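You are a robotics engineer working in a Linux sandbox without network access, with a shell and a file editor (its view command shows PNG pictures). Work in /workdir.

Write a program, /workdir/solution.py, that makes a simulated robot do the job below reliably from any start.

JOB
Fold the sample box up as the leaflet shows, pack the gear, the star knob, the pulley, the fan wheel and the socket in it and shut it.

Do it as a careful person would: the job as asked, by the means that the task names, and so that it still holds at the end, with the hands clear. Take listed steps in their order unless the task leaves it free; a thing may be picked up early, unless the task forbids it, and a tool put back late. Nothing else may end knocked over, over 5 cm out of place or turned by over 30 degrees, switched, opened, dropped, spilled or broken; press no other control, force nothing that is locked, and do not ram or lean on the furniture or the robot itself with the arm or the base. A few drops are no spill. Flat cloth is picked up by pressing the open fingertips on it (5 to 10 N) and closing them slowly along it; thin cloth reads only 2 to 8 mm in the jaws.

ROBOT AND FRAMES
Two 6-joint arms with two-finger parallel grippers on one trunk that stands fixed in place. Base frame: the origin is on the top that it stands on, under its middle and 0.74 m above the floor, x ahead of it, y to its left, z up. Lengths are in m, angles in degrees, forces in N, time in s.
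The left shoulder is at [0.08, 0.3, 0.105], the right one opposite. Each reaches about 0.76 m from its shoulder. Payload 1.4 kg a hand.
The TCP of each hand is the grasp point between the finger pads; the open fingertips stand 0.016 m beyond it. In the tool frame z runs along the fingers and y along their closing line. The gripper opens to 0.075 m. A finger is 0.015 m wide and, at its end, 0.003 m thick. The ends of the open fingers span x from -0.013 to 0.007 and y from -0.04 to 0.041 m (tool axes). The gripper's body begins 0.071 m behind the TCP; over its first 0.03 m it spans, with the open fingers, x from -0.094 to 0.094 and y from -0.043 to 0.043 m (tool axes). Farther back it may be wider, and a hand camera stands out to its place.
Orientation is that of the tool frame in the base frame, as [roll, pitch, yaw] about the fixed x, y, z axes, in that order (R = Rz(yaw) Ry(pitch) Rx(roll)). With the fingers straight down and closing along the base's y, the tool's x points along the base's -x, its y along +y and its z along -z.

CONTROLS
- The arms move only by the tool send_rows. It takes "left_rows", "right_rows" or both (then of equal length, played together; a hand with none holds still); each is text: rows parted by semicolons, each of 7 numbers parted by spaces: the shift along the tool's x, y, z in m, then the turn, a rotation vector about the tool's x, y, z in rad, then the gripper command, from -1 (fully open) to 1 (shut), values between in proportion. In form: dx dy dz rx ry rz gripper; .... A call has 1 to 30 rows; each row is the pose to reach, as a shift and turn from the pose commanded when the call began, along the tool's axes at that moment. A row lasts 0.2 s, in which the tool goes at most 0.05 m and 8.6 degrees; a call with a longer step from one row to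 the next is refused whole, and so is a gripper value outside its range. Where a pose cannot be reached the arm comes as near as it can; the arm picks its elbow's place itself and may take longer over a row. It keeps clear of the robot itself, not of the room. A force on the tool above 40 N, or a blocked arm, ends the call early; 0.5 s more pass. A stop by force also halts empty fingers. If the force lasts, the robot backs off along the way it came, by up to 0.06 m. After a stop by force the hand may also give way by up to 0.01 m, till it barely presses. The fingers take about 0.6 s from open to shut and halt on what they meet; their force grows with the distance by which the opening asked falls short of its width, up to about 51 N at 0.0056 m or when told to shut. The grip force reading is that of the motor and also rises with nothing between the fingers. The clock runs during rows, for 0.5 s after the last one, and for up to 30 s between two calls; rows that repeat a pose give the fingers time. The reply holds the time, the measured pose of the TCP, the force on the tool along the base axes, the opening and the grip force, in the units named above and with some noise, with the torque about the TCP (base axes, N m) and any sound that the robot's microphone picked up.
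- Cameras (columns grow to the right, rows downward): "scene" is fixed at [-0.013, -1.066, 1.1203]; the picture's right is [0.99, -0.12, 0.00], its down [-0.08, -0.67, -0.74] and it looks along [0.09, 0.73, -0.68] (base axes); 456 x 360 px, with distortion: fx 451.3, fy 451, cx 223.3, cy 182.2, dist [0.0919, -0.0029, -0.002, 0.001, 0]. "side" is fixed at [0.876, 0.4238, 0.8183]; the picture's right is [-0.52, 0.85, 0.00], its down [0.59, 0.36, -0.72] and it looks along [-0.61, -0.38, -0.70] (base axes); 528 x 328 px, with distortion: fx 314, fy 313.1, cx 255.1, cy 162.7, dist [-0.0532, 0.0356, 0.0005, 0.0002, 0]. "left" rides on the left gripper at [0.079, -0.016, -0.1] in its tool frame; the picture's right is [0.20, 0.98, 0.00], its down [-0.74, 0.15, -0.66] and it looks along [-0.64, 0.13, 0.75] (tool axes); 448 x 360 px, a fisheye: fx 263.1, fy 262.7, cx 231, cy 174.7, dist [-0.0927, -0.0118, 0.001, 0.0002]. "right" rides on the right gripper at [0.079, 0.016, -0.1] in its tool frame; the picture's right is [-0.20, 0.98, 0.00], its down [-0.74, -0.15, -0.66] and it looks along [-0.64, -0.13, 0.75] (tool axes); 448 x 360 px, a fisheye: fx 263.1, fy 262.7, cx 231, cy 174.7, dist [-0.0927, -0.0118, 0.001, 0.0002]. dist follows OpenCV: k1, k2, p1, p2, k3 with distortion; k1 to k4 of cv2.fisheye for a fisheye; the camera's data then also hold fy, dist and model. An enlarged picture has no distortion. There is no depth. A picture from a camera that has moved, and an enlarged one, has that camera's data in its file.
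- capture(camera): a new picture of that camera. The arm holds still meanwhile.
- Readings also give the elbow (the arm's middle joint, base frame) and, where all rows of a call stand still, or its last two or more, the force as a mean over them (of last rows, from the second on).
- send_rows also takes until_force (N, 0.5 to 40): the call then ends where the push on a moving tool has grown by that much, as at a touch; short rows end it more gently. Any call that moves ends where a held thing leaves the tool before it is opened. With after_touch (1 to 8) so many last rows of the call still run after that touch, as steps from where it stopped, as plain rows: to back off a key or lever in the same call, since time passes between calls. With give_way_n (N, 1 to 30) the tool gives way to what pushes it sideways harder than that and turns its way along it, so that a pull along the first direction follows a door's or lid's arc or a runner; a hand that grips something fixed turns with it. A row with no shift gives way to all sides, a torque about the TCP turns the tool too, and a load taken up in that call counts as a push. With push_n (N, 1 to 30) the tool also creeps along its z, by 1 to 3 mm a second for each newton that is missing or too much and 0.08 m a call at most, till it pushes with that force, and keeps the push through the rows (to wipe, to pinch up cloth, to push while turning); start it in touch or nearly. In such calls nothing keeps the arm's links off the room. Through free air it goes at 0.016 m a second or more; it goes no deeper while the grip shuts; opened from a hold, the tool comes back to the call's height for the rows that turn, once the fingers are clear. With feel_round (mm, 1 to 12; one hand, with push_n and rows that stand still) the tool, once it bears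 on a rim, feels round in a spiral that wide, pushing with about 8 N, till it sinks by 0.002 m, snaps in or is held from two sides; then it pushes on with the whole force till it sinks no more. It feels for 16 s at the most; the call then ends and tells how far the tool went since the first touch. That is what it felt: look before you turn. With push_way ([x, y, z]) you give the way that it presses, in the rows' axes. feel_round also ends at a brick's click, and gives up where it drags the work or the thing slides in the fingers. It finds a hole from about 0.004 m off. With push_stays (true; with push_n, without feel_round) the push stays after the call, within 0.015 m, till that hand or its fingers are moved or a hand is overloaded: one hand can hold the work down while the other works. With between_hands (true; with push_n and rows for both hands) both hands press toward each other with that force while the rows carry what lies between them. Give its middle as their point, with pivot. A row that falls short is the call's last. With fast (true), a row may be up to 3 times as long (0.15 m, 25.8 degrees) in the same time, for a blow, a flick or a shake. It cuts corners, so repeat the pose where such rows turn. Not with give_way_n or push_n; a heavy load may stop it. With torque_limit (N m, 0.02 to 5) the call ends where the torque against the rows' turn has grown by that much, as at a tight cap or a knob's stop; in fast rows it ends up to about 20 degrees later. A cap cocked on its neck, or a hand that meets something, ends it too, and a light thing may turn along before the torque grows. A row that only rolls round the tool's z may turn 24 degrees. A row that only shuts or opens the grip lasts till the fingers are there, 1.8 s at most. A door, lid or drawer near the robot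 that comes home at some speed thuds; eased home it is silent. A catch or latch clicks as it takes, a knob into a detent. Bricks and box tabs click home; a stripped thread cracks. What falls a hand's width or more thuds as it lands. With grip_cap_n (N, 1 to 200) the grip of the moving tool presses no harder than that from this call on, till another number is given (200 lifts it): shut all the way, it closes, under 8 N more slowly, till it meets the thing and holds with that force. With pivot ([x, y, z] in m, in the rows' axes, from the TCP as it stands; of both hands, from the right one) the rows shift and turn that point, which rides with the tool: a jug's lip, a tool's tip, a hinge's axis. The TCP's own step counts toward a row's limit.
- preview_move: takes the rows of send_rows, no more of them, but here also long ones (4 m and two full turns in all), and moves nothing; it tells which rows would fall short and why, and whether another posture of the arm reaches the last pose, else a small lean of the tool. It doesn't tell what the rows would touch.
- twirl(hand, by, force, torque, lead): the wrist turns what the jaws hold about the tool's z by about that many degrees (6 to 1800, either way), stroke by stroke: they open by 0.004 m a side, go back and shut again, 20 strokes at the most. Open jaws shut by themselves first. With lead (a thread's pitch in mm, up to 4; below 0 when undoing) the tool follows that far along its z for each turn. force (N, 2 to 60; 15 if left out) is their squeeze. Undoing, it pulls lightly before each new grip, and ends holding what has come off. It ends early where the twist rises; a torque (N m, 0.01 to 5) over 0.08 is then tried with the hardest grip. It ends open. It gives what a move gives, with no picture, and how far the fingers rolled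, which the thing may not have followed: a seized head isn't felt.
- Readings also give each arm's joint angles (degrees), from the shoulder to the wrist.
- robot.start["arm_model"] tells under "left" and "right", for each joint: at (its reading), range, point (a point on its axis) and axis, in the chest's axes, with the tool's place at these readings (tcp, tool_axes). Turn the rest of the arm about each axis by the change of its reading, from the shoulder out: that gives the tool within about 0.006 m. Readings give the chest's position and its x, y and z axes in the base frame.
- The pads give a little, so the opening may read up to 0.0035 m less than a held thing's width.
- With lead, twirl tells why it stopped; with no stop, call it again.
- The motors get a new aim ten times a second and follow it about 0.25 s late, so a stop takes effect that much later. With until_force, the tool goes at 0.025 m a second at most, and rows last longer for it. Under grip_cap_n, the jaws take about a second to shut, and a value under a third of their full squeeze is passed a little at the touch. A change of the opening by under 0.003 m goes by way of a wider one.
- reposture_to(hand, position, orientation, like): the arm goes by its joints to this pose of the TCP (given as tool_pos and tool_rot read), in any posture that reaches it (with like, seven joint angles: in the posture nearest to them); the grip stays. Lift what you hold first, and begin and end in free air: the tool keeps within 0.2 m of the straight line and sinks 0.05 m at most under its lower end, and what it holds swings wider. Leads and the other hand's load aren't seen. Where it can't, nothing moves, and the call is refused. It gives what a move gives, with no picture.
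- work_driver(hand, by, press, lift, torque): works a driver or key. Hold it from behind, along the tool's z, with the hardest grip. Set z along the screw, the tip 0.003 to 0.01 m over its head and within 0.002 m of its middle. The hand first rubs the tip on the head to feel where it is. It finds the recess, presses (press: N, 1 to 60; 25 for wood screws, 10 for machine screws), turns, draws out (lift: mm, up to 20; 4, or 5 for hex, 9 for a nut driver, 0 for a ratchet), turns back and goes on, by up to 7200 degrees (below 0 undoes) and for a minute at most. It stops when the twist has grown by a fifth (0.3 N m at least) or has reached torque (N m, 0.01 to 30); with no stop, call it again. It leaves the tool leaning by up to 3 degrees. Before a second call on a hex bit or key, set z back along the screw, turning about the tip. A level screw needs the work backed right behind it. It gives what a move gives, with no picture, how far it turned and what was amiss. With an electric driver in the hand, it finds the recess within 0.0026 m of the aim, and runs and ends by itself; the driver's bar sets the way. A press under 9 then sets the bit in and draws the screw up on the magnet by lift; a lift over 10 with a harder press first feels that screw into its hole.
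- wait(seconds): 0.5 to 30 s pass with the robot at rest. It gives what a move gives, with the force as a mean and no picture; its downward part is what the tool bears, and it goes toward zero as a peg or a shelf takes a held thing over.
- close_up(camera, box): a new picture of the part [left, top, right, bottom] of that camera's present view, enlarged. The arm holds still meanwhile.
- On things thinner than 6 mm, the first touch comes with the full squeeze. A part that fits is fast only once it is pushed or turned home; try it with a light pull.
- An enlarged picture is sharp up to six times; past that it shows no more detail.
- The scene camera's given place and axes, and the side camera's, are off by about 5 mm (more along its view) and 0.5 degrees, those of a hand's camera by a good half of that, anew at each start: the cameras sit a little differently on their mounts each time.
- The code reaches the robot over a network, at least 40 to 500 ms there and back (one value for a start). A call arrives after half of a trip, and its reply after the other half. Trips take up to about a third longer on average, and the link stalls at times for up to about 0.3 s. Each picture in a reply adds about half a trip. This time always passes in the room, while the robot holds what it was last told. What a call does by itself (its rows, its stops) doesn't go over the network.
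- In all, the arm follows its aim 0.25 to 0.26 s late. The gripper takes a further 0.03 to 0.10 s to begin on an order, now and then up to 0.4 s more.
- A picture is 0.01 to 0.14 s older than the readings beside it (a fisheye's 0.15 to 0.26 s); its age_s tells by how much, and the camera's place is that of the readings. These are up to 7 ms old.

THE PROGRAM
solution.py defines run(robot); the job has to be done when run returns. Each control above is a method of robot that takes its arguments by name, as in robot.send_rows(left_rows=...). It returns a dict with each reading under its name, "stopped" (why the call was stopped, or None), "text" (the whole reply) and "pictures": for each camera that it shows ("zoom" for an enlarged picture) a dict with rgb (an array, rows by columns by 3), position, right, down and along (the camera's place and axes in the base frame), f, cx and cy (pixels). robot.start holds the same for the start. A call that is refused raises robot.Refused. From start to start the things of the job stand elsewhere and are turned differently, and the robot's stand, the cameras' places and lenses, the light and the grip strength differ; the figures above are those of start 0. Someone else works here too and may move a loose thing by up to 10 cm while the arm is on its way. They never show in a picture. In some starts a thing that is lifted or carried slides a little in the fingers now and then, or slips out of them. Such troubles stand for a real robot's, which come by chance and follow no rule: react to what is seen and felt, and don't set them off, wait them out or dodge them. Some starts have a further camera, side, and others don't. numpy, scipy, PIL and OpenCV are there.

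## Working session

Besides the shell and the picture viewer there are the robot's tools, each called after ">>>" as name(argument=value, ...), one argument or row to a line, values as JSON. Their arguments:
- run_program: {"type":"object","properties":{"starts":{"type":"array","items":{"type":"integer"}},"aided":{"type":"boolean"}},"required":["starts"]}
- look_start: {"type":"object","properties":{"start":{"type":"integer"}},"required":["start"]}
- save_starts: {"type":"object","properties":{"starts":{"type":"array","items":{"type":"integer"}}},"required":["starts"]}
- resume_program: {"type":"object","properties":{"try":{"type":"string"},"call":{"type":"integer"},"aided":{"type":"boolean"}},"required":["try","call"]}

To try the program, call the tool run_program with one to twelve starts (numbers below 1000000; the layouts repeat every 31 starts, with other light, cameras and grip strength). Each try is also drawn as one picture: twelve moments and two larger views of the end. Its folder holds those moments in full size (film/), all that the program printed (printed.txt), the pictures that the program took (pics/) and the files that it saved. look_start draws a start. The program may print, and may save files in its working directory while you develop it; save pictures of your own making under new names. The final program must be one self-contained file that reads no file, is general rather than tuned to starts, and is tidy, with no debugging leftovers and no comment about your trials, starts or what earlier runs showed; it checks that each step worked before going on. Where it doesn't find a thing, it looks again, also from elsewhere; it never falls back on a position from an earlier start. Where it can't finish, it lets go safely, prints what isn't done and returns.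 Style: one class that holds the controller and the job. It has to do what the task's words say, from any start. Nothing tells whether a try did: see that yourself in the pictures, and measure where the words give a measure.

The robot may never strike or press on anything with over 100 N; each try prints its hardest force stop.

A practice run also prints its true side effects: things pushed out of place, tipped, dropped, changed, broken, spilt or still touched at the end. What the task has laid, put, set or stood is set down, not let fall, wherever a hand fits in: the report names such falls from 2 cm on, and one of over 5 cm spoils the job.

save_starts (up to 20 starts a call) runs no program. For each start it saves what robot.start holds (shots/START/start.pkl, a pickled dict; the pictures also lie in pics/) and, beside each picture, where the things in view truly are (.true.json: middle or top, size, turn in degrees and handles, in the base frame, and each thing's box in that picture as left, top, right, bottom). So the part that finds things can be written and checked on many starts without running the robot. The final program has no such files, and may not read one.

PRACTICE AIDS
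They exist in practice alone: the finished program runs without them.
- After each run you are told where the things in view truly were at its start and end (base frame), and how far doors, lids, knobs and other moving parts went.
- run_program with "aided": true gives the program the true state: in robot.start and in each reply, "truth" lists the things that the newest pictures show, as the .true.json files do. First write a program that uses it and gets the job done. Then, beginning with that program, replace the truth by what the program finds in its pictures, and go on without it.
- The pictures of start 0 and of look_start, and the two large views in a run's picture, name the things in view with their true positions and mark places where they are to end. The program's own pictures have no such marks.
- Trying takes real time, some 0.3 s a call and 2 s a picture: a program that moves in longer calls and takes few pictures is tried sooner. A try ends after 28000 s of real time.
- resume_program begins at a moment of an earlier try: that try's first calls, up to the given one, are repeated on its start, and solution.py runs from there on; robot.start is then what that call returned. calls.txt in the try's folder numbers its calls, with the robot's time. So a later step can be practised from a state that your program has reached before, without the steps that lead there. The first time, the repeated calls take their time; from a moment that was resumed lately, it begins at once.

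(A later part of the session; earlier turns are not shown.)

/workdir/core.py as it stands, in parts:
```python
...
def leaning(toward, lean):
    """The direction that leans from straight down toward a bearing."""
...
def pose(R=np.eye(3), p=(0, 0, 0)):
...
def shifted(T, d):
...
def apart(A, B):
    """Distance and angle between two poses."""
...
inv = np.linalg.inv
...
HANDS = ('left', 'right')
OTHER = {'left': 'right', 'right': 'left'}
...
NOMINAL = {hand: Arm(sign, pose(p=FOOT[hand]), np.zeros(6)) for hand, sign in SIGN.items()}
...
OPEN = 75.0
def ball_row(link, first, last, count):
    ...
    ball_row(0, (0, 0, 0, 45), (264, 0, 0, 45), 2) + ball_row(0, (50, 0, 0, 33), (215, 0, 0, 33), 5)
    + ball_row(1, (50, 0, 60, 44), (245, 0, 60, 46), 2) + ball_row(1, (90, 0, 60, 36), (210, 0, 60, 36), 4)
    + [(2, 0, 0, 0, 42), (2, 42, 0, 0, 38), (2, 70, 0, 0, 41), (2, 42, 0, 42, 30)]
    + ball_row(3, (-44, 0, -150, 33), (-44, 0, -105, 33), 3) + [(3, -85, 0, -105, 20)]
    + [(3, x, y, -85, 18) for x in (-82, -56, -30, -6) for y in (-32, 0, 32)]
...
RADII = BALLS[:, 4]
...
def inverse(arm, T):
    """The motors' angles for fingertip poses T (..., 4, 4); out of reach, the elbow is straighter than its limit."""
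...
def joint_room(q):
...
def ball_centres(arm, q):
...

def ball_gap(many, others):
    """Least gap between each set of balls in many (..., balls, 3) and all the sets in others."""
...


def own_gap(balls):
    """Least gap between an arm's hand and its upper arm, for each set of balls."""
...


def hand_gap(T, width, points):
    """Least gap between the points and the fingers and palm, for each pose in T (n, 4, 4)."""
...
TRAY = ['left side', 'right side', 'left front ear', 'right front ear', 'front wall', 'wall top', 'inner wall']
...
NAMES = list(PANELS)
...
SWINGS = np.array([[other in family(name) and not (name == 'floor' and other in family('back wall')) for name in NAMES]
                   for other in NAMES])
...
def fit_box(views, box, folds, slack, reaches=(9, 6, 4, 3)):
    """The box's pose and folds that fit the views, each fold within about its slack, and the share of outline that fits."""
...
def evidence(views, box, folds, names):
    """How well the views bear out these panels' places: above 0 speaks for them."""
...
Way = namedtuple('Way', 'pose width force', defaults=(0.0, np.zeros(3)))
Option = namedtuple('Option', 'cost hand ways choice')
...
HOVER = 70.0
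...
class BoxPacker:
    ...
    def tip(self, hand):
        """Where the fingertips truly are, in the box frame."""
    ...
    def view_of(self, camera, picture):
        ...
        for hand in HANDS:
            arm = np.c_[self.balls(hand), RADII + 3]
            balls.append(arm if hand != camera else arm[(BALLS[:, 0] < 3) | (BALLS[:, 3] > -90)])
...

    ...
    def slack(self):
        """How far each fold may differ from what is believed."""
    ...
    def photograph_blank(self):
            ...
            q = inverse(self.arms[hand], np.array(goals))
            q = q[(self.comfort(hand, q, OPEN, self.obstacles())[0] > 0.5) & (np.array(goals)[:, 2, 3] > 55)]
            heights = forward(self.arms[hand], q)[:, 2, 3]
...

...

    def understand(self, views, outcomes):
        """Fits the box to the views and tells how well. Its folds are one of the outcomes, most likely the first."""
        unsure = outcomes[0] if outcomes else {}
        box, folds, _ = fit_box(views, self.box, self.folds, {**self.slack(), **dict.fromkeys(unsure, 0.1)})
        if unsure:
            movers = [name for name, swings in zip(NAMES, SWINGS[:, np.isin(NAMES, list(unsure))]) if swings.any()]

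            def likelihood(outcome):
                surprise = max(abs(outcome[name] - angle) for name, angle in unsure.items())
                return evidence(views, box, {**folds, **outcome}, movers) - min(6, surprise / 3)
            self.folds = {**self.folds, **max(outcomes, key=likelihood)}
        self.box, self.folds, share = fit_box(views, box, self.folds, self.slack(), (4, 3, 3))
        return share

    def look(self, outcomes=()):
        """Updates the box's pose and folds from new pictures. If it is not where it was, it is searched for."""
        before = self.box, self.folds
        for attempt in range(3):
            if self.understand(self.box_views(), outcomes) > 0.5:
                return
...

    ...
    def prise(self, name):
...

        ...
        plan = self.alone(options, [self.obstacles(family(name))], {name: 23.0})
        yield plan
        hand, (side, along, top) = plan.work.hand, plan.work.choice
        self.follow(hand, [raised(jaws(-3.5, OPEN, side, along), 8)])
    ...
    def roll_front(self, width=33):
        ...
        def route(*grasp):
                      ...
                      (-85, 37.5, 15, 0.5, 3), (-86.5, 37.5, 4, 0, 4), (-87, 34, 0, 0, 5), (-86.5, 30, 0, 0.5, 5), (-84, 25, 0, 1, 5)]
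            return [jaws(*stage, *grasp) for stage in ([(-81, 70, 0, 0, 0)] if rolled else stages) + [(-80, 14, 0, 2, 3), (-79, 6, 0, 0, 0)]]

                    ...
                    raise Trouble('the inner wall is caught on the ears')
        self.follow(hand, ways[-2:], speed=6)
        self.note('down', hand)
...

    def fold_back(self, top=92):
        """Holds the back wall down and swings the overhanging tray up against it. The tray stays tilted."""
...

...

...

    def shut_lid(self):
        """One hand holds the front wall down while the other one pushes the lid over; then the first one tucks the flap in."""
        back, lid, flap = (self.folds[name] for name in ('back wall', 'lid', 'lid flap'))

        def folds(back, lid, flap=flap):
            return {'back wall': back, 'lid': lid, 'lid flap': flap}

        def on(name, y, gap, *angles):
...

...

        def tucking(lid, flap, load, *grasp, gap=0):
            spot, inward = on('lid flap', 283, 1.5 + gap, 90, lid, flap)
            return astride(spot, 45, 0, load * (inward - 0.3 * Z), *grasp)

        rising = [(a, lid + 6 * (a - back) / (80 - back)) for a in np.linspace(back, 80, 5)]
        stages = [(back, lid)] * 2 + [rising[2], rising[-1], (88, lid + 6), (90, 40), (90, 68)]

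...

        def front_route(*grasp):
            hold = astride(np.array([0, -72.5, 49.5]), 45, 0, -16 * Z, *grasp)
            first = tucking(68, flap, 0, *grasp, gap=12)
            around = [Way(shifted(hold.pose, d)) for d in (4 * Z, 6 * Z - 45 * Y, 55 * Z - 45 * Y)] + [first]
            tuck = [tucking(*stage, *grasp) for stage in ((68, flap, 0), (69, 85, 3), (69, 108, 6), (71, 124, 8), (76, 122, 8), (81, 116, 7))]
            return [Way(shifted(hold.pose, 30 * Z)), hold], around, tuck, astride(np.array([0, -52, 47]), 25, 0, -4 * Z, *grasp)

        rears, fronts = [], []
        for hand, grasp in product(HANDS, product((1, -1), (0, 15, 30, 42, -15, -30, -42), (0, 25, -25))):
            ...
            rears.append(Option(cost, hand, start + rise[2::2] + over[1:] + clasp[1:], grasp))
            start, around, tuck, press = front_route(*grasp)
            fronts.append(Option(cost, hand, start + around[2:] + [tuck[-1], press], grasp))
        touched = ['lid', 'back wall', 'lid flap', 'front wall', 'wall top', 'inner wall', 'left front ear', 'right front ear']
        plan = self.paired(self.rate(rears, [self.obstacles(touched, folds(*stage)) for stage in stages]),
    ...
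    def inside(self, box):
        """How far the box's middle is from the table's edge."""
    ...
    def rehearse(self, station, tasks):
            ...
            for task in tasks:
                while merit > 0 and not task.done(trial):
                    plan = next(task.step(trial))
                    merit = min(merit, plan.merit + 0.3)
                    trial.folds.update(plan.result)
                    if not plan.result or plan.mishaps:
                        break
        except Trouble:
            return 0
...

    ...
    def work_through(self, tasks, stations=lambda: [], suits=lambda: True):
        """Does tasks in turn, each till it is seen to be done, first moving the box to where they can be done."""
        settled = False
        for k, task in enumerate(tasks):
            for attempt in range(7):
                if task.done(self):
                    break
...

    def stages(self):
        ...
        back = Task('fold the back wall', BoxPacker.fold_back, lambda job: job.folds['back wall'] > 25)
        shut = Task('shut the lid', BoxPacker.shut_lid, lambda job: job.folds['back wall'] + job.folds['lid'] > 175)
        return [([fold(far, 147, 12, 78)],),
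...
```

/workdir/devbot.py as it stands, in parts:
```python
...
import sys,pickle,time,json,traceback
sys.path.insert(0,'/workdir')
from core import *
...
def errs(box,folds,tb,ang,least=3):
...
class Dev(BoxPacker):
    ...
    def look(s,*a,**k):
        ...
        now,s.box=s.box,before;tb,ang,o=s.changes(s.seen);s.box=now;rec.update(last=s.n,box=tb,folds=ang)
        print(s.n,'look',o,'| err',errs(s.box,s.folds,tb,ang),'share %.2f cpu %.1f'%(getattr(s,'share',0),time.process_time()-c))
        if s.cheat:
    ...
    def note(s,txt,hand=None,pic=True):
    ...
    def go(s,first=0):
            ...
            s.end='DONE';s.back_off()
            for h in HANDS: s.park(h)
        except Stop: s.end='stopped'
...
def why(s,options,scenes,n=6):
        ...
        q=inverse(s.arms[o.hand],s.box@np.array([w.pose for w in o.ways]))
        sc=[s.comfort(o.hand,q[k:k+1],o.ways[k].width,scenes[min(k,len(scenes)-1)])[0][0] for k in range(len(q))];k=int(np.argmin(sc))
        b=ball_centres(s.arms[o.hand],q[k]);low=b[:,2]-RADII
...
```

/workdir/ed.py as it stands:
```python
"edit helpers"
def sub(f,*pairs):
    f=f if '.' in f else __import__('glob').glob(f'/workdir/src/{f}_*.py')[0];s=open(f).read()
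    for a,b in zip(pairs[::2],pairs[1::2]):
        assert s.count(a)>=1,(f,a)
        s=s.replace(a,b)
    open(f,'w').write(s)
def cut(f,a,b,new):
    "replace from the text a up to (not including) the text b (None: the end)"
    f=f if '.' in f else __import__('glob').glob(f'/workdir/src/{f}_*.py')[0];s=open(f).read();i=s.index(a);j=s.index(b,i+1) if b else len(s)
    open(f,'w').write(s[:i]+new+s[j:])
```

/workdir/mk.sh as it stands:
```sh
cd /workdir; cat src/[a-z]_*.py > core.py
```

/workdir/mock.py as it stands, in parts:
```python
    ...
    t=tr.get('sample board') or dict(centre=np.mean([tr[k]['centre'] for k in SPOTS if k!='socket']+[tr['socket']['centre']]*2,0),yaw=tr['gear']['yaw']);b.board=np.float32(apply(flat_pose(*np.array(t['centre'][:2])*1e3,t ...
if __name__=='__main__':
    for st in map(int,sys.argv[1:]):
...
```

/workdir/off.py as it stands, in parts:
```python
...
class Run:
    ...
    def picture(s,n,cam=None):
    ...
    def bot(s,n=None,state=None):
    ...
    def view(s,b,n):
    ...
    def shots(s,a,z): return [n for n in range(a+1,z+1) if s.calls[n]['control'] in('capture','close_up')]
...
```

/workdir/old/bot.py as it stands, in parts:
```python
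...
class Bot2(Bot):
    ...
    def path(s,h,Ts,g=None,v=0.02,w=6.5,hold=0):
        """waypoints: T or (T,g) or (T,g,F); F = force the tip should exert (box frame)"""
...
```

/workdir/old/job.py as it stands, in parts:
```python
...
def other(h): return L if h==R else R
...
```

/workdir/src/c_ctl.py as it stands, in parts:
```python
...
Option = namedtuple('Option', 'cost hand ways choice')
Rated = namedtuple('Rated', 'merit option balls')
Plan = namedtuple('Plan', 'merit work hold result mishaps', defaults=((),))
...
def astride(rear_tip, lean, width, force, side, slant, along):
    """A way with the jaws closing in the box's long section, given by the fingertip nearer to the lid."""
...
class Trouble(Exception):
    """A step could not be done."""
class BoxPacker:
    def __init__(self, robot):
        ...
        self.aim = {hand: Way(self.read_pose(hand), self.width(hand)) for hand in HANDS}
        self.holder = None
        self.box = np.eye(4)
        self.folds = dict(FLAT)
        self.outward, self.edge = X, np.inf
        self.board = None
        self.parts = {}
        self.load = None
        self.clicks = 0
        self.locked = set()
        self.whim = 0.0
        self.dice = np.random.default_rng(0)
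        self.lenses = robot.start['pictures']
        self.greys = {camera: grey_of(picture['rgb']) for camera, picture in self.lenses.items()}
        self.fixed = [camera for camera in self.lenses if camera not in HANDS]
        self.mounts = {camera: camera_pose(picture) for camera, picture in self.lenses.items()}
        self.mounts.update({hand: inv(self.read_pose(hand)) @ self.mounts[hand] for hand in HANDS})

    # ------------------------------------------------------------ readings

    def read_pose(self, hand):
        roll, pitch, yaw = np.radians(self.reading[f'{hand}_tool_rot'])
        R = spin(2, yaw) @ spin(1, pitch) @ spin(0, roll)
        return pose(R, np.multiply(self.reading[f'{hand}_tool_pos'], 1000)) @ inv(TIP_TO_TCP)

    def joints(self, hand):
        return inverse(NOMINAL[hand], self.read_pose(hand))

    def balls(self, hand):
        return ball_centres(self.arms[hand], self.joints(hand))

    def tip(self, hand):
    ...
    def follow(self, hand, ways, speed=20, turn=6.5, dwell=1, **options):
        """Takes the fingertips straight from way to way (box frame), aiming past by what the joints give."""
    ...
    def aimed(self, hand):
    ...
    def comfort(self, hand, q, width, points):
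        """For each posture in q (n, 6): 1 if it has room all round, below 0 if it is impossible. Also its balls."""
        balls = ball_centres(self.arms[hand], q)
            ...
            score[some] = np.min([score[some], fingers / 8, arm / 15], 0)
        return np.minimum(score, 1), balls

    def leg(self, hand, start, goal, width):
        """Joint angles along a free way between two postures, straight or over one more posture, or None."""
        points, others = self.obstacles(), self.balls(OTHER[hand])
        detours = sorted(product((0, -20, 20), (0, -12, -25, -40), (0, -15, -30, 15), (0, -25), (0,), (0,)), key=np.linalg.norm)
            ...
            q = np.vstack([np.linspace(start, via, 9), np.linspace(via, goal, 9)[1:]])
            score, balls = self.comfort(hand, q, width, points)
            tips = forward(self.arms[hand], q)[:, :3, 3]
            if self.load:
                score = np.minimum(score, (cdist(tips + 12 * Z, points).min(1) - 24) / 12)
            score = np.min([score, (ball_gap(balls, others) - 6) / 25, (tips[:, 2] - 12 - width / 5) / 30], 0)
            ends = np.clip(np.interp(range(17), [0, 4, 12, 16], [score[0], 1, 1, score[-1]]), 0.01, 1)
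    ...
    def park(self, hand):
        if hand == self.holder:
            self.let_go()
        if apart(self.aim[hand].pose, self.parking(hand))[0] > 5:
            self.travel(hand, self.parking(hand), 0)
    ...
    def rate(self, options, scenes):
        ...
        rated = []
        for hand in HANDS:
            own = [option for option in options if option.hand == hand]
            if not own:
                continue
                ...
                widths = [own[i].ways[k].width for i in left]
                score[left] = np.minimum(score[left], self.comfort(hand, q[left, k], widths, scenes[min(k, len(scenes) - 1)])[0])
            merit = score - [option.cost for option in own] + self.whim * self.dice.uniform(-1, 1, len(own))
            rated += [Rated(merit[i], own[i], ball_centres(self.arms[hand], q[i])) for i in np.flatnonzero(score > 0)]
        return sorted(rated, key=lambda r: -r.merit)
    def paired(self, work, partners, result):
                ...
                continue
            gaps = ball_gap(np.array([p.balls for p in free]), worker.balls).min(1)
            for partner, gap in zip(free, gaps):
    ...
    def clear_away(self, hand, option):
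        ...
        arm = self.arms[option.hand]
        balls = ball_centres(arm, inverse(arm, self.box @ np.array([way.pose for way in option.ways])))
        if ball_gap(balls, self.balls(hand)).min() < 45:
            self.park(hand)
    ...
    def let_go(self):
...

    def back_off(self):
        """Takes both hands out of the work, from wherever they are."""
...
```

```bash
cd /workdir && cat > /tmp/e1.py <<'EOF'
import sys;sys.path.insert(0,'/workdir')
from ed import *
# arm against arm
sub('a',"""    + ball_row(1, (50, 0, 60, 44), (245, 0, 60, 46), 2) + ball_row(1, (90, 0, 60, 36), (210, 0, 60, 36), 4)
""","""    + ball_row(1, (50, 0, 60, 44), (245, 0, 60, 46), 2) + ball_row(1, (90, 0, 60, 36), (210, 0, 60, 36), 4)
    + ball_row(1, (50, 0, 12, 41), (130, 0, 32, 41), 3)
""")
cut('a','def ball_gap','def own_gap','''def bulk(arm, q):
    """An arm's balls, both where they truly are and where the robot's own guard takes them to be: (..., 2, balls, 3)."""
    return np.stack([ball_centres(model, q) for model in (arm, NOMINAL[HANDS[arm.sign < 0]])], -3)


def bulk_gap(many, others):
    """Least gap between each bulk in many and all the bulks in others."""
    gaps = []
    for mine, theirs in zip(np.moveaxis(many, -3, 0), np.moveaxis(others, -3, 0)):
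        theirs = theirs.reshape(-1, 3)
        distance = cdist(mine.reshape(-1, 3), theirs) - np.tile(RADII, len(theirs) // len(RADII))
        gaps.append((distance.min(1).reshape(mine.shape[:-1]) - RADII).min(-1))
    return np.minimum(*gaps)


''')
sub('c',"""    def balls(self, hand):
        return ball_centres(self.arms[hand], self.joints(hand))
""","""    def bulk(self, hand):
        return bulk(self.arms[hand], self.joints(hand))
""",'below 0 if it is impossible. Also its balls."""','below 0 if it is impossible."""',
"        return np.minimum(score, 1), balls\n","        return np.minimum(score, 1)\n",
"self.obstacles(), self.balls(OTHER[hand])","self.obstacles(), self.bulk(OTHER[hand])",
"            score, balls = self.comfort(hand, q, width, points)\n","            score = self.comfort(hand, q, width, points)\n",
"(ball_gap(balls, others) - 6) / 25","(bulk_gap(bulk(self.arms[hand], q), others) - 6) / 25",
"scenes[min(k, len(scenes) - 1)])[0])","scenes[min(k, len(scenes) - 1)]))",
"own[i], ball_centres(self.arms[hand], q[i]))","own[i], bulk(self.arms[hand], q[i]))",
"'merit option balls'","'merit option bulk'",
"ball_gap(np.array([p.balls for p in free]), worker.balls)","bulk_gap(np.array([p.bulk for p in free]), worker.bulk)",
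"""        balls = ball_centres(arm, inverse(arm, self.box @ np.array([way.pose for way in option.ways])))
        if ball_gap(balls, self.balls(hand)).min() < 45:""","""        postures = inverse(arm, self.box @ np.array([way.pose for way in option.ways]))
        if bulk_gap(bulk(arm, postures), self.bulk(hand)).min() < 45:""")
cut('c','    def back_off',None,'''    def lift_out(self, hand):
        """Takes a hand out of the work, from wherever it is."""
        if hand == self.holder:
            self.holder, self.aim[hand] = None, self.aim[hand]._replace(force=np.zeros(3))
        here, width = self.tip(hand), min(OPEN, self.width(hand) + 10) * (self.width(hand) > 1)
        if here[2, 3] > 60 and hand_gap((self.box @ here)[None], width, self.obstacles())[0] > 10:
            return
        for back in (35, 15, 0):
            out = here @ pose(p=-back * Z)
            up = shifted(out, max(10, HOVER - out[2, 3]) * Z)
            if joint_room(inverse(self.arms[hand], self.box @ np.array([out, up]))).min() > 0:
                self.aim[hand] = self.aim[hand]._replace(width=width)
                self.follow(hand, [Way(T, width) for T in (here, here, out, up)], speed=12)
                return

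    def with_both(self, action):
        """Does something with each hand, the holding one last. One that is hindered tries again after the other."""
        waiting = sorted(HANDS, key=lambda hand: hand == self.holder)
        for _ in range(4):
            if waiting:
                hand = waiting.pop(0)
                try:
                    action(hand)
                except Trouble:
                    waiting.append(hand)

    def back_off(self):
        self.with_both(self.lift_out)
        self.load = None
''')
sub('c',"""        if hand == self.holder:
            self.holder, self.aim[hand] = None, self.aim[hand]._replace(force=np.zeros(3))
        here, width""","""        if hand == self.holder:
            self.let_go()
        here, width""")
sub('d',"np.c_[self.balls(hand), RADII + 3]","np.c_[self.bulk(hand)[0], RADII + 3]","self.obstacles())[0] > 0.5)","self.obstacles()) > 0.5)",
"""            for hand in HANDS:
                self.park(hand)
            self.box = find_blank""","""            self.with_both(self.park)
            self.box = find_blank""","""                for hand in HANDS:
                    self.park(hand)
            views""","""                self.with_both(self.park)
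            views""")
sub('f',"""        for hand in HANDS:
            self.park(hand)
""","""        self.with_both(self.park)
""")
sub('g',"""        for hand in HANDS:
            self.park(hand)
""","""        self.with_both(self.park)
""","""                    settled = False
                    self.back_off()
""","""                    settled = False
                    self.back_off()
                    self.with_both(self.park)
""","job.folds['back wall'] + job.folds['lid'] > 175","job.folds['back wall'] + job.folds['lid'] > 168")
sub('/workdir/devbot.py',"scenes[min(k,len(scenes)-1)])[0][0] for","scenes[min(k,len(scenes)-1)])[0] for","            for h in HANDS: s.park(h)","            s.with_both(s.park)")
# tabs
sub('e',"([(-81, 70, 0, 0, 0)] if rolled else stages) + [(-80, 14, 0, 2, 3), (-79, 6, 0, 0, 0)]]","([(-89, 70, 0, 0, 0), (-89, 30, 0, 0, 0)] if rolled else stages) + [(-80, 14, 0, 2, 3), (-79, 7, 0, 0, 0)]]")
cut('e',"        self.follow(hand, ways[-2:], speed=6)","    def fold_back",'''        self.follow(hand, ways[-3:], speed=6)
        self.note('down', hand)
        pinch = shifted(ways[-1].pose, -9 * Y)
        for force in (8, 6, 12):
            self.follow(hand, [Way(pinch)], dwell=5, grip_cap_n=50)
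            self.note('shut', hand)
            self.grip(hand, 0, force)
            self.note('eased', hand)
            self.follow(hand, [Way(shifted(pinch, -2 * Z), 0, -(8 + force) * Z)], dwell=3)
            self.note('dragged', hand)
            self.follow(hand, [Way(pinch)], dwell=0)
            self.grip(hand, 30)
            if self.clicks > clicks:
                break
            self.follow(hand, [Way(shifted(pinch, 3 * Z), 30)])
        for x in (along, 35, -35):
            press = astride(np.array([0, -72, 48]), 0, 0, -22 * Z, side, slant, x)
            hover = Way(shifted(press.pose, 16 * Z))
            self.follow(hand, [hover._replace(width=self.aim[hand].width), hover, hover])
            self.follow(hand, [Way(press.pose), press], speed=4, dwell=3)
            self.note('press', hand)
            self.follow(hand, [Way(press.pose), Way(shifted(press.pose, 35 * Z))])
            if self.clicks >= clicks + 2:
                self.locked = set(TRAY)
                return
        raise Trouble('the tabs have not clicked home')

''')
sub('e',"        yield plan\n        hand, (side, along, top) = plan.work.hand","        yield plan._replace(mishaps=[{name: angle} for angle in range(0, 34, 3)])\n        hand, (side, along, top) = plan.work.hand")
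EOF
python3 /tmp/e1.py; sh mk.sh; grep -n "mishaps" src/*.py; cat t20.py
```

```text
src/c_ctl.py:8:Plan = namedtuple('Plan', 'merit work hold result mishaps', defaults=((),))
src/e_fold.py:23:        yield plan._replace(mishaps=[{name: angle} for angle in range(0, 34, 3)])
src/e_fold.py:222:        yield plan._replace(mishaps=unrolled + [{**plan.result, 'wall top': 72.0, 'inner wall': 106.0}])
src/g_job.py:45:                    if not plan.result or plan.mishaps:
src/g_job.py:73:        others = [{**before, **mishap} for mishap in plan.mishaps] or [
from off import *
import core
ls=core.least_squares
def spy(*a,**k):
    r=ls(*a,**k);spy.x=r.x;return r
core.least_squares=spy
for name in sys.argv[1:]:
    R=Run(name);b=R.bot(1);b.log=[];T=R.truth(0,60);tb=true_box(T,b.folds)[0]
    ns=R.shots(5,45);k=next(i for i,n in enumerate(ns) if R.calls[n]['camera']=='scene')+2*len(b.fixed);shots=[]
    b.box=R.bot(ns[0]).box
    for n in ns[:k]:
        c=R.calls[n]['camera'];v=R.view(b,n);shots.append((c,b.joints(c) if c in HANDS else None,v))
    print(name,'first',errs(b.box,b.folds,tb,{}));m0=dict(b.mounts);ok=b.calibrate(shots)
    print(ok,errs(b.box,b.folds,tb,{}));x=spy.x;print(x[:24].reshape(2,12),x[24:27]);print(list(m0),x[27:].reshape(-1,6))
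```

```bash
cd /workdir && cat > /tmp/e1.py <<'EOF'
import sys;sys.path.insert(0,'/workdir')
from ed import *
sub('g',"""                while merit > 0 and not task.done(trial):
                    plan = next(task.step(trial))
                    merit = min(merit, plan.merit + 0.3)
                    trial.folds.update(plan.result)
                    if not plan.result or plan.mishaps:
                        break
""","""                while merit > 0 and not task.done(trial):
                    plan = next(task.step(trial))
                    merit = min(merit, plan.merit + 0.3)
                    if plan.result.items() <= trial.folds.items():
                        break
                    trial.folds.update(plan.result)
""")
cut('e',"        def tucking(lid, flap, load","        rising =",'''        def tucking(lid, flap, load, *grasp, gap=0):
            spot, inward = on('lid flap', 283, 0.5 + gap, 90, lid, flap)
            return astride(spot + leaning(90, 130) * 27, 40, 27, load * (inward - 0.5 * Z), *grasp)

''')
cut('e',"        def front_route(*grasp)","        rears, fronts",'''        def front_route(*grasp):
            hold = astride(np.array([0, -72.5, 49.5]), 45, 0, -16 * Z, *grasp)
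            around = [Way(shifted(hold.pose, d)) for d in (4 * Z, 6 * Z - 45 * Y, 70 * Z - 45 * Y)]
            return [Way(shifted(hold.pose, 30 * Z)), hold], around, astride(np.array([0, -52, 48]), 25, 0, -4 * Z, *grasp)

''')
sub('e',"""            start, around, tuck, press = front_route(*grasp)
            fronts.append(Option(cost, hand, start + around[2:] + [tuck[-1], press], grasp))
""","""            start, around, press = front_route(*grasp)
            fronts.append(Option(cost, hand, start + [around[-1], tucking(81, 112, 0, *grasp), press], grasp))
""","""        yield plan
        rear, front = plan.work, plan.hold
        (_, hold), around, tuck, press = front_route(*front.choice)
""","""        inside = [folds(87, 83, 93), folds(87, 79, 98), folds(87, 88, 89)]
        outside = [folds(87, angle, flap + change) for angle, change in product((68, 62, 73, 78), (0, 14, -14))]
        fallen = [folds(*angles) for angles in product((50, 65, 78), (30, 52), (flap, flap + 14))]
        yield plan._replace(mishaps=inside + outside + fallen)
        rear, front = plan.work, plan.hold
        (_, hold), around, press = front_route(*front.choice)
""")
cut('e',"        self.holder = None\n        self.folds.update(folds(90, 68))",None,'''        self.holder = None
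        self.follow(front.hand, [Way(hold.pose)] + around, speed=14)
        self.folds.update(outside[0])
        self.look(outside)
        for deeper in (0, 5, 10):
            seen_lid, seen_flap = self.folds['back wall'] + self.folds['lid'] - 90, self.folds['lid flap']
            tuck = [(seen_lid, seen_flap, 0), (69, 85, 3), (70, 106 + deeper, 5), (72, 116 + deeper, 5.5), (77, 116 + deeper, 5), (81, 112, 4)]
            self.follow(front.hand, [tucking(*tuck[0], *front.choice, gap=22)])
            for stage in tuck:
                self.follow(front.hand, [tucking(*stage, *front.choice)], speed=8)
                self.note('tuck', front.hand)
            self.follow(front.hand, [Way(self.aimed(front.hand).pose @ pose(p=-30 * Z), 27), around[-1]])
            self.note('free', front.hand)
            self.folds.update(inside[0])
            self.look(inside + outside)
            if self.folds['lid flap'] > 84:
                break
        else:
            raise Trouble('the flap has not gone in')
        self.follow(front.hand, [Way(shifted(press.pose, 45 * Z))])
        self.follow(front.hand, [press], speed=5, dwell=3, until_force=14)
        self.note('press', front.hand)
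        self.follow(rear.hand, [Way(self.aimed(rear.hand).pose @ pose(p=-60 * Z), 48)])
        self.follow(front.hand, [Way(shifted(press.pose, 50 * Z))], speed=8)
''')
sub('e',"""        back, lid, flap = (self.folds[name] for name in ('back wall', 'lid', 'lid flap'))
""","""        back, lid, flap = (self.folds[name] for name in ('back wall', 'lid', 'lid flap'))
        if lid > 25:
            raise Trouble('the lid has sprung open again')
""")
cut('d',"    def understand","    def look(",'''    def understand(self, views, outcomes):
        """Fits the box to the views and tells how well. Its folds are one of the outcomes, most likely the first."""
        unsure, expected = outcomes[0] if outcomes else {}, self.folds
        movers = [name for name, swings in zip(NAMES, SWINGS[:, np.isin(NAMES, list(unsure))]) if swings.any()]

        def likelihood(outcome):
            surprise = max(abs(outcome[name] - angle) for name, angle in unsure.items())
            return evidence(views, box, {**folds, **outcome}, movers) - min(6, surprise / 3)

        for _ in range(3):
            box, folds, _ = fit_box(views, self.box, self.folds, {**self.slack(), **dict.fromkeys(unsure, 0.1)})
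            self.folds = {**expected, **max(outcomes, key=likelihood)} if unsure else expected
            before = self.box
            self.box, self.folds, share = fit_box(views, box, self.folds, self.slack(), (4, 3, 3))
            if apart(before, self.box)[0] < 5:
                break
        return share

''')
EOF
python3 /tmp/e1.py; sh mk.sh; cat > t44.py <<'EOF'
"replay the looks of runs"
from off import *
import re
class Replay(Dev):
    def call(s,control,**a):
        while s.queue:
            n=s.queue.pop(0);l=s.R.calls[n]
            if l['camera']==a.get('camera'): s.reading=l['r'];return dict(pictures={a['camera'] if control=='capture' else 'zoom':s.R.picture(n)}|{'zoom':s.R.picture(n)})
        raise Stop
def replay(R,rec,drop=()):
    b=R.bot(state=rec['state']);ns=R.shots(rec['n'],rec['last']);first=[]
    for n in ns:
        if R.calls[n]['camera'] in [R.calls[m]['camera'] for m in first]: break
        first.append(n)
    views=[R.view(b,n) for n in first if R.calls[n]['camera'] not in drop]
    share=BoxPacker.understand(b,views,rec['a'][0] if rec['a'] else ());return b,share,views
if __name__=='__main__':
  drop=os.environ.get('DROP','').split()
  for name in sys.argv[1:]:
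    R=Run(name);E=[]
    for rec in R.looks:
        if 'last' not in rec: continue
        b,share,_=replay(R,rec,drop);tb=rec['box'];e=np.linalg.norm((inv(tb)@b.box)[:2,3]) if tb is not None else 0
        fe=max([abs(b.folds[k]-v) for k,v in rec['folds'].items() if k in b.folds]+[0]);E.append((e,fe,share))
        if e>4 or fe>9 or share<.55: print('  ',rec['n'],errs(b.box,b.folds,tb,rec['folds'],6),'share %.2f'%share)
    print(name,len(E),np.round(np.mean(E,0),2))
EOF
python3 t44.py 054_start118 054_start97 2>&1 | cut -c1-150 | head -50
```

```text
   381 box [1.5 -2.7] -0.0 rlw-7 lf+34 share 0.77
   387 box [1.4 -1.5] 0.0 rlw-7 lf+37 share 0.77
   398 box [1.0 -1.6] 0.0 rlw-8 lf+35 share 0.77
   404 box [1.3 0.8] -0.3 lf+25 rlw-6 share 0.80
   409 box [1.6 -0.1] -0.1 lf+22 share 0.72
   422 box [1.3 -0.2] -0.3 lf+22 share 0.82
   427 box [0.9 -1.4] -0.1 lf+21 share 0.84
   438 box [0.8 0.4] -0.0 lf+19 share 0.73
   461 box [1.2 0.6] 0.1 lf+18 share 0.72
   478 box [1.3 0.5] 0.1 lf+17 share 0.74
   495 box [1.5 0.7] 0.2 lf+18 share 0.70
   512 box [1.5 0.6] 0.3 lf+18 share 0.71
   525 box [1.2 13.3] 0.5 bw+7 lf+19 share 0.22
   540 box [1.4 -0.5] 0.2 lf+21 share 0.52
   545 box [1.4 -0.4] -0.2 lf+22 share 0.50
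   563 box [1.2 0.1] 0.4 lf+19 lbe-6 rbe-6 share 0.73
   586 box [1.4 2.4] -0.2 lf+73 l+38 bw+34 share 0.44
   605 box [1.2 0.0] 0.2 lf+30 share 0.78
   610 box [0.9 0.3] 0.3 lf+30 share 0.68
   628 box [-4.3 -4.6] 1.5 bw+37 l+20 lf+34 share 0.47
   645 box [1.2 22] 0.1 l+43 lf+73 bw+38 share 0.39
   658 box [1.0 23] 0.1 l+19 lf+34 share 0.33
   675 box [1.0 23] 0.1 l+19 lf+34 share 0.33
   692 box [1.0 23] 0.1 l+19 lf+34 share 0.34
   709 box [0.8 23] 0.1 l+19 lf+34 share 0.36
   726 box [1.0 23] 0.1 l+19 lf+34 share 0.33
054_start118 73 [3.4 12.4 0.8]
   62 box [2.6 -1.3] -0.1 rs-14 share 0.82
   66 box [2.5 -1.2] -0.0 rs-14 share 0.87
   369 box [1.5 -2.2] 0.0 rlw-19 rbe+6 share 0.71
   374 box [0.8 -1.6] -0.2 rlw-19 share 0.69
   390 box [0.8 -0.8] -0.4 rlw-19 share 0.66
   395 box [2.1 -1.4] -0.1 rlw-19 share 0.70
   401 box [1.5 -2.9] -0.1 rlw-20 share 0.71
   411 box [1.5 -3.3] 0.0 rlw-19 share 0.70
   417 box [0.9 -0.7] -0.3 rlw-19 share 0.76
   422 box [1.2 -1.2] -0.0 rlw-21 share 0.72
054_start97 69 [2.4 5.1 0.8]
```

```bash
cd /workdir && ls && wc -l src/*.py && cat solution.py && cat mk.sh && (time timeout 550 python3 mock.py 0 7 3) 2>&1 | tail -60
```

```text
__pycache__
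cal1.pkl
core.py
core_v2.py
dev.py
devbot.py
ed.py
edges.pkl
gaps.pkl
mk
mk.sh
mock.py
mont.py
off.py
old
pics
pv.py
runs
shots
sight.pkl
sight2.pkl
solution.py
src
src_v1
src_v2
src_v3
start0
t10.py
t11.py
t12.py
t13.py
t14.py
t15.py
t16.py
t17.py
t18.py
t19.py
t20.py
t21.py
t22.py
t23.py
t30.py
t31.py
t40.py
t41.py
t42.py
t43.py
t44.py
t7.py
t8.py
t9.py
v
vis.py
  335 src/a_geo.py
  326 src/b_see.py
  367 src/c_ctl.py
  201 src/d_look.py
  377 src/e_fold.py
   83 src/f_pack.py
  158 src/g_job.py
 1847 total
import sys;sys.path.insert(0,'/workdir')
from devbot import *
def run(robot):
    b=Dev(robot);b.cheat=False;b.tmax=1400;b.go()
cd /workdir; cat src/[a-z]_*.py > core.py
== MARK 77 crease the inner wall t=233 cpu=6
  plan fw m0.80: r (-1, 30, 0) | l (0, 0, -50) [0.0 50]
  holder l z -8.6 lean 2 F [-0.8 -0.6 -0.2]
== MARK 85 raise the front wall t=254 cpu=7
  plan ls rs lfe rfe fw wt iw m0.80: r (-1, 30, 0) | l (180, 30, -50) [0.0 50]
  holder l z -19.1 lean 22 F [-0.8 -0.6 -0.2]
== MARK 106 roll the inner wall home t=299 cpu=7
    station [366 -76] 45 merit 0.28
    station [345 -98] 45 merit 0.28
    station [388 -55] 45 merit 0.28
    station [324 -119] 45 merit 0.00
    station [409 -34] 45 merit 0.46
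  plan  m1.00: r ('left side', 0, 1, 0) 
  plan lbe m0.16: r (270, 0, 28, -15) | l (135, 30, -50) [50 20]
  holder l z -19.6 lean 25 F [-0.8 -0.6 -0.2]
== MARK 121 fold the left back ear t=343 cpu=28
  plan rbe m0.21: l (60, 0.5, 28, -15) | r (225, 15, -50) [-50 20]
  holder r z -13.1 lean 11 F [-0.6 0.6 0.2]
== MARK 129 fold the right back ear t=374 cpu=28
  plan f bw m0.72: r (62, -1, 42, 0) | l (160, 44, -95) [0.0 110]
  holder l z -38.7 lean 33 F [-0.8 -0.6 -0.2]
== MARK 139 fold the back wall t=405 cpu=28
  plan llw m1.00: l (1, 0, 28) 
== MARK 153 lift the left lid wing t=437 cpu=28
  plan rlw m1.00: l (-1, 0, 28) 
== MARK 166 lift the right lid wing t=464 cpu=29
  plan lf m0.81: l (1, 0, 28) 
== MARK 179 lift the lid flap t=493 cpu=29
  plan llw m0.81: r (1, 24, 0, -22) | l (0, 0, 0) [40 195]
  holder l z -6.1 lean 1 F [-0.8 -0.6 -0.2]
== MARK 189 fold the left lid wing t=520 cpu=29
  plan rlw m0.73: l (-1, 24, 18, 0) | r (180, 15, 50) [-40 195]
  holder r z -14.0 lean 11 F [-0.6 0.6 0.2]
== MARK 201 fold the right lid wing t=553 cpu=30
  plan lf m0.85: l (-1, 12, -18, 0) | r (180, 15, -50) [0.0 155]
  holder r z -15.6 lean 10 F [-0.6 0.6 0.2]
== MARK 212 fold the lid flap t=582 cpu=31
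    station [310 -25] 0 merit 0.72
  plan  m0.85: r ('front wall', 0, 1, -15) 
  plan  m0.42: l (np.float64(198.0), 36) 
== MARK 229 pack the gear t=623 cpu=31
  plan  m1.10: l (np.float64(178.0), 24) 
== MARK 237 pack the star knob t=641 cpu=31
  plan  m0.93: l (np.float64(138.0), 24) 
== MARK 245 pack the pulley t=659 cpu=31
  plan  m0.99: l (np.float64(158.0), 24) 
== MARK 253 pack the fan wheel t=677 cpu=32
  plan  m1.05: l (np.float64(138.0), 24) 
== MARK 261 pack the socket t=694 cpu=32
    station [310 -25] 0 merit 1.00
  plan bw l lf m0.90: l (-1, 15, 0) | r (-1, 0, 0) [0.0 -72]
  holder r z 27.8 lean 39 F [-0.6 0.6 0.2]
== MARK 285 shut the lid t=746 cpu=32
DONE
end t 751 calls 277 pics 220 cpu 32
DONE after shut the lid

real	1m37.120s
user	1m31.449s
sys	0m5.573s
```

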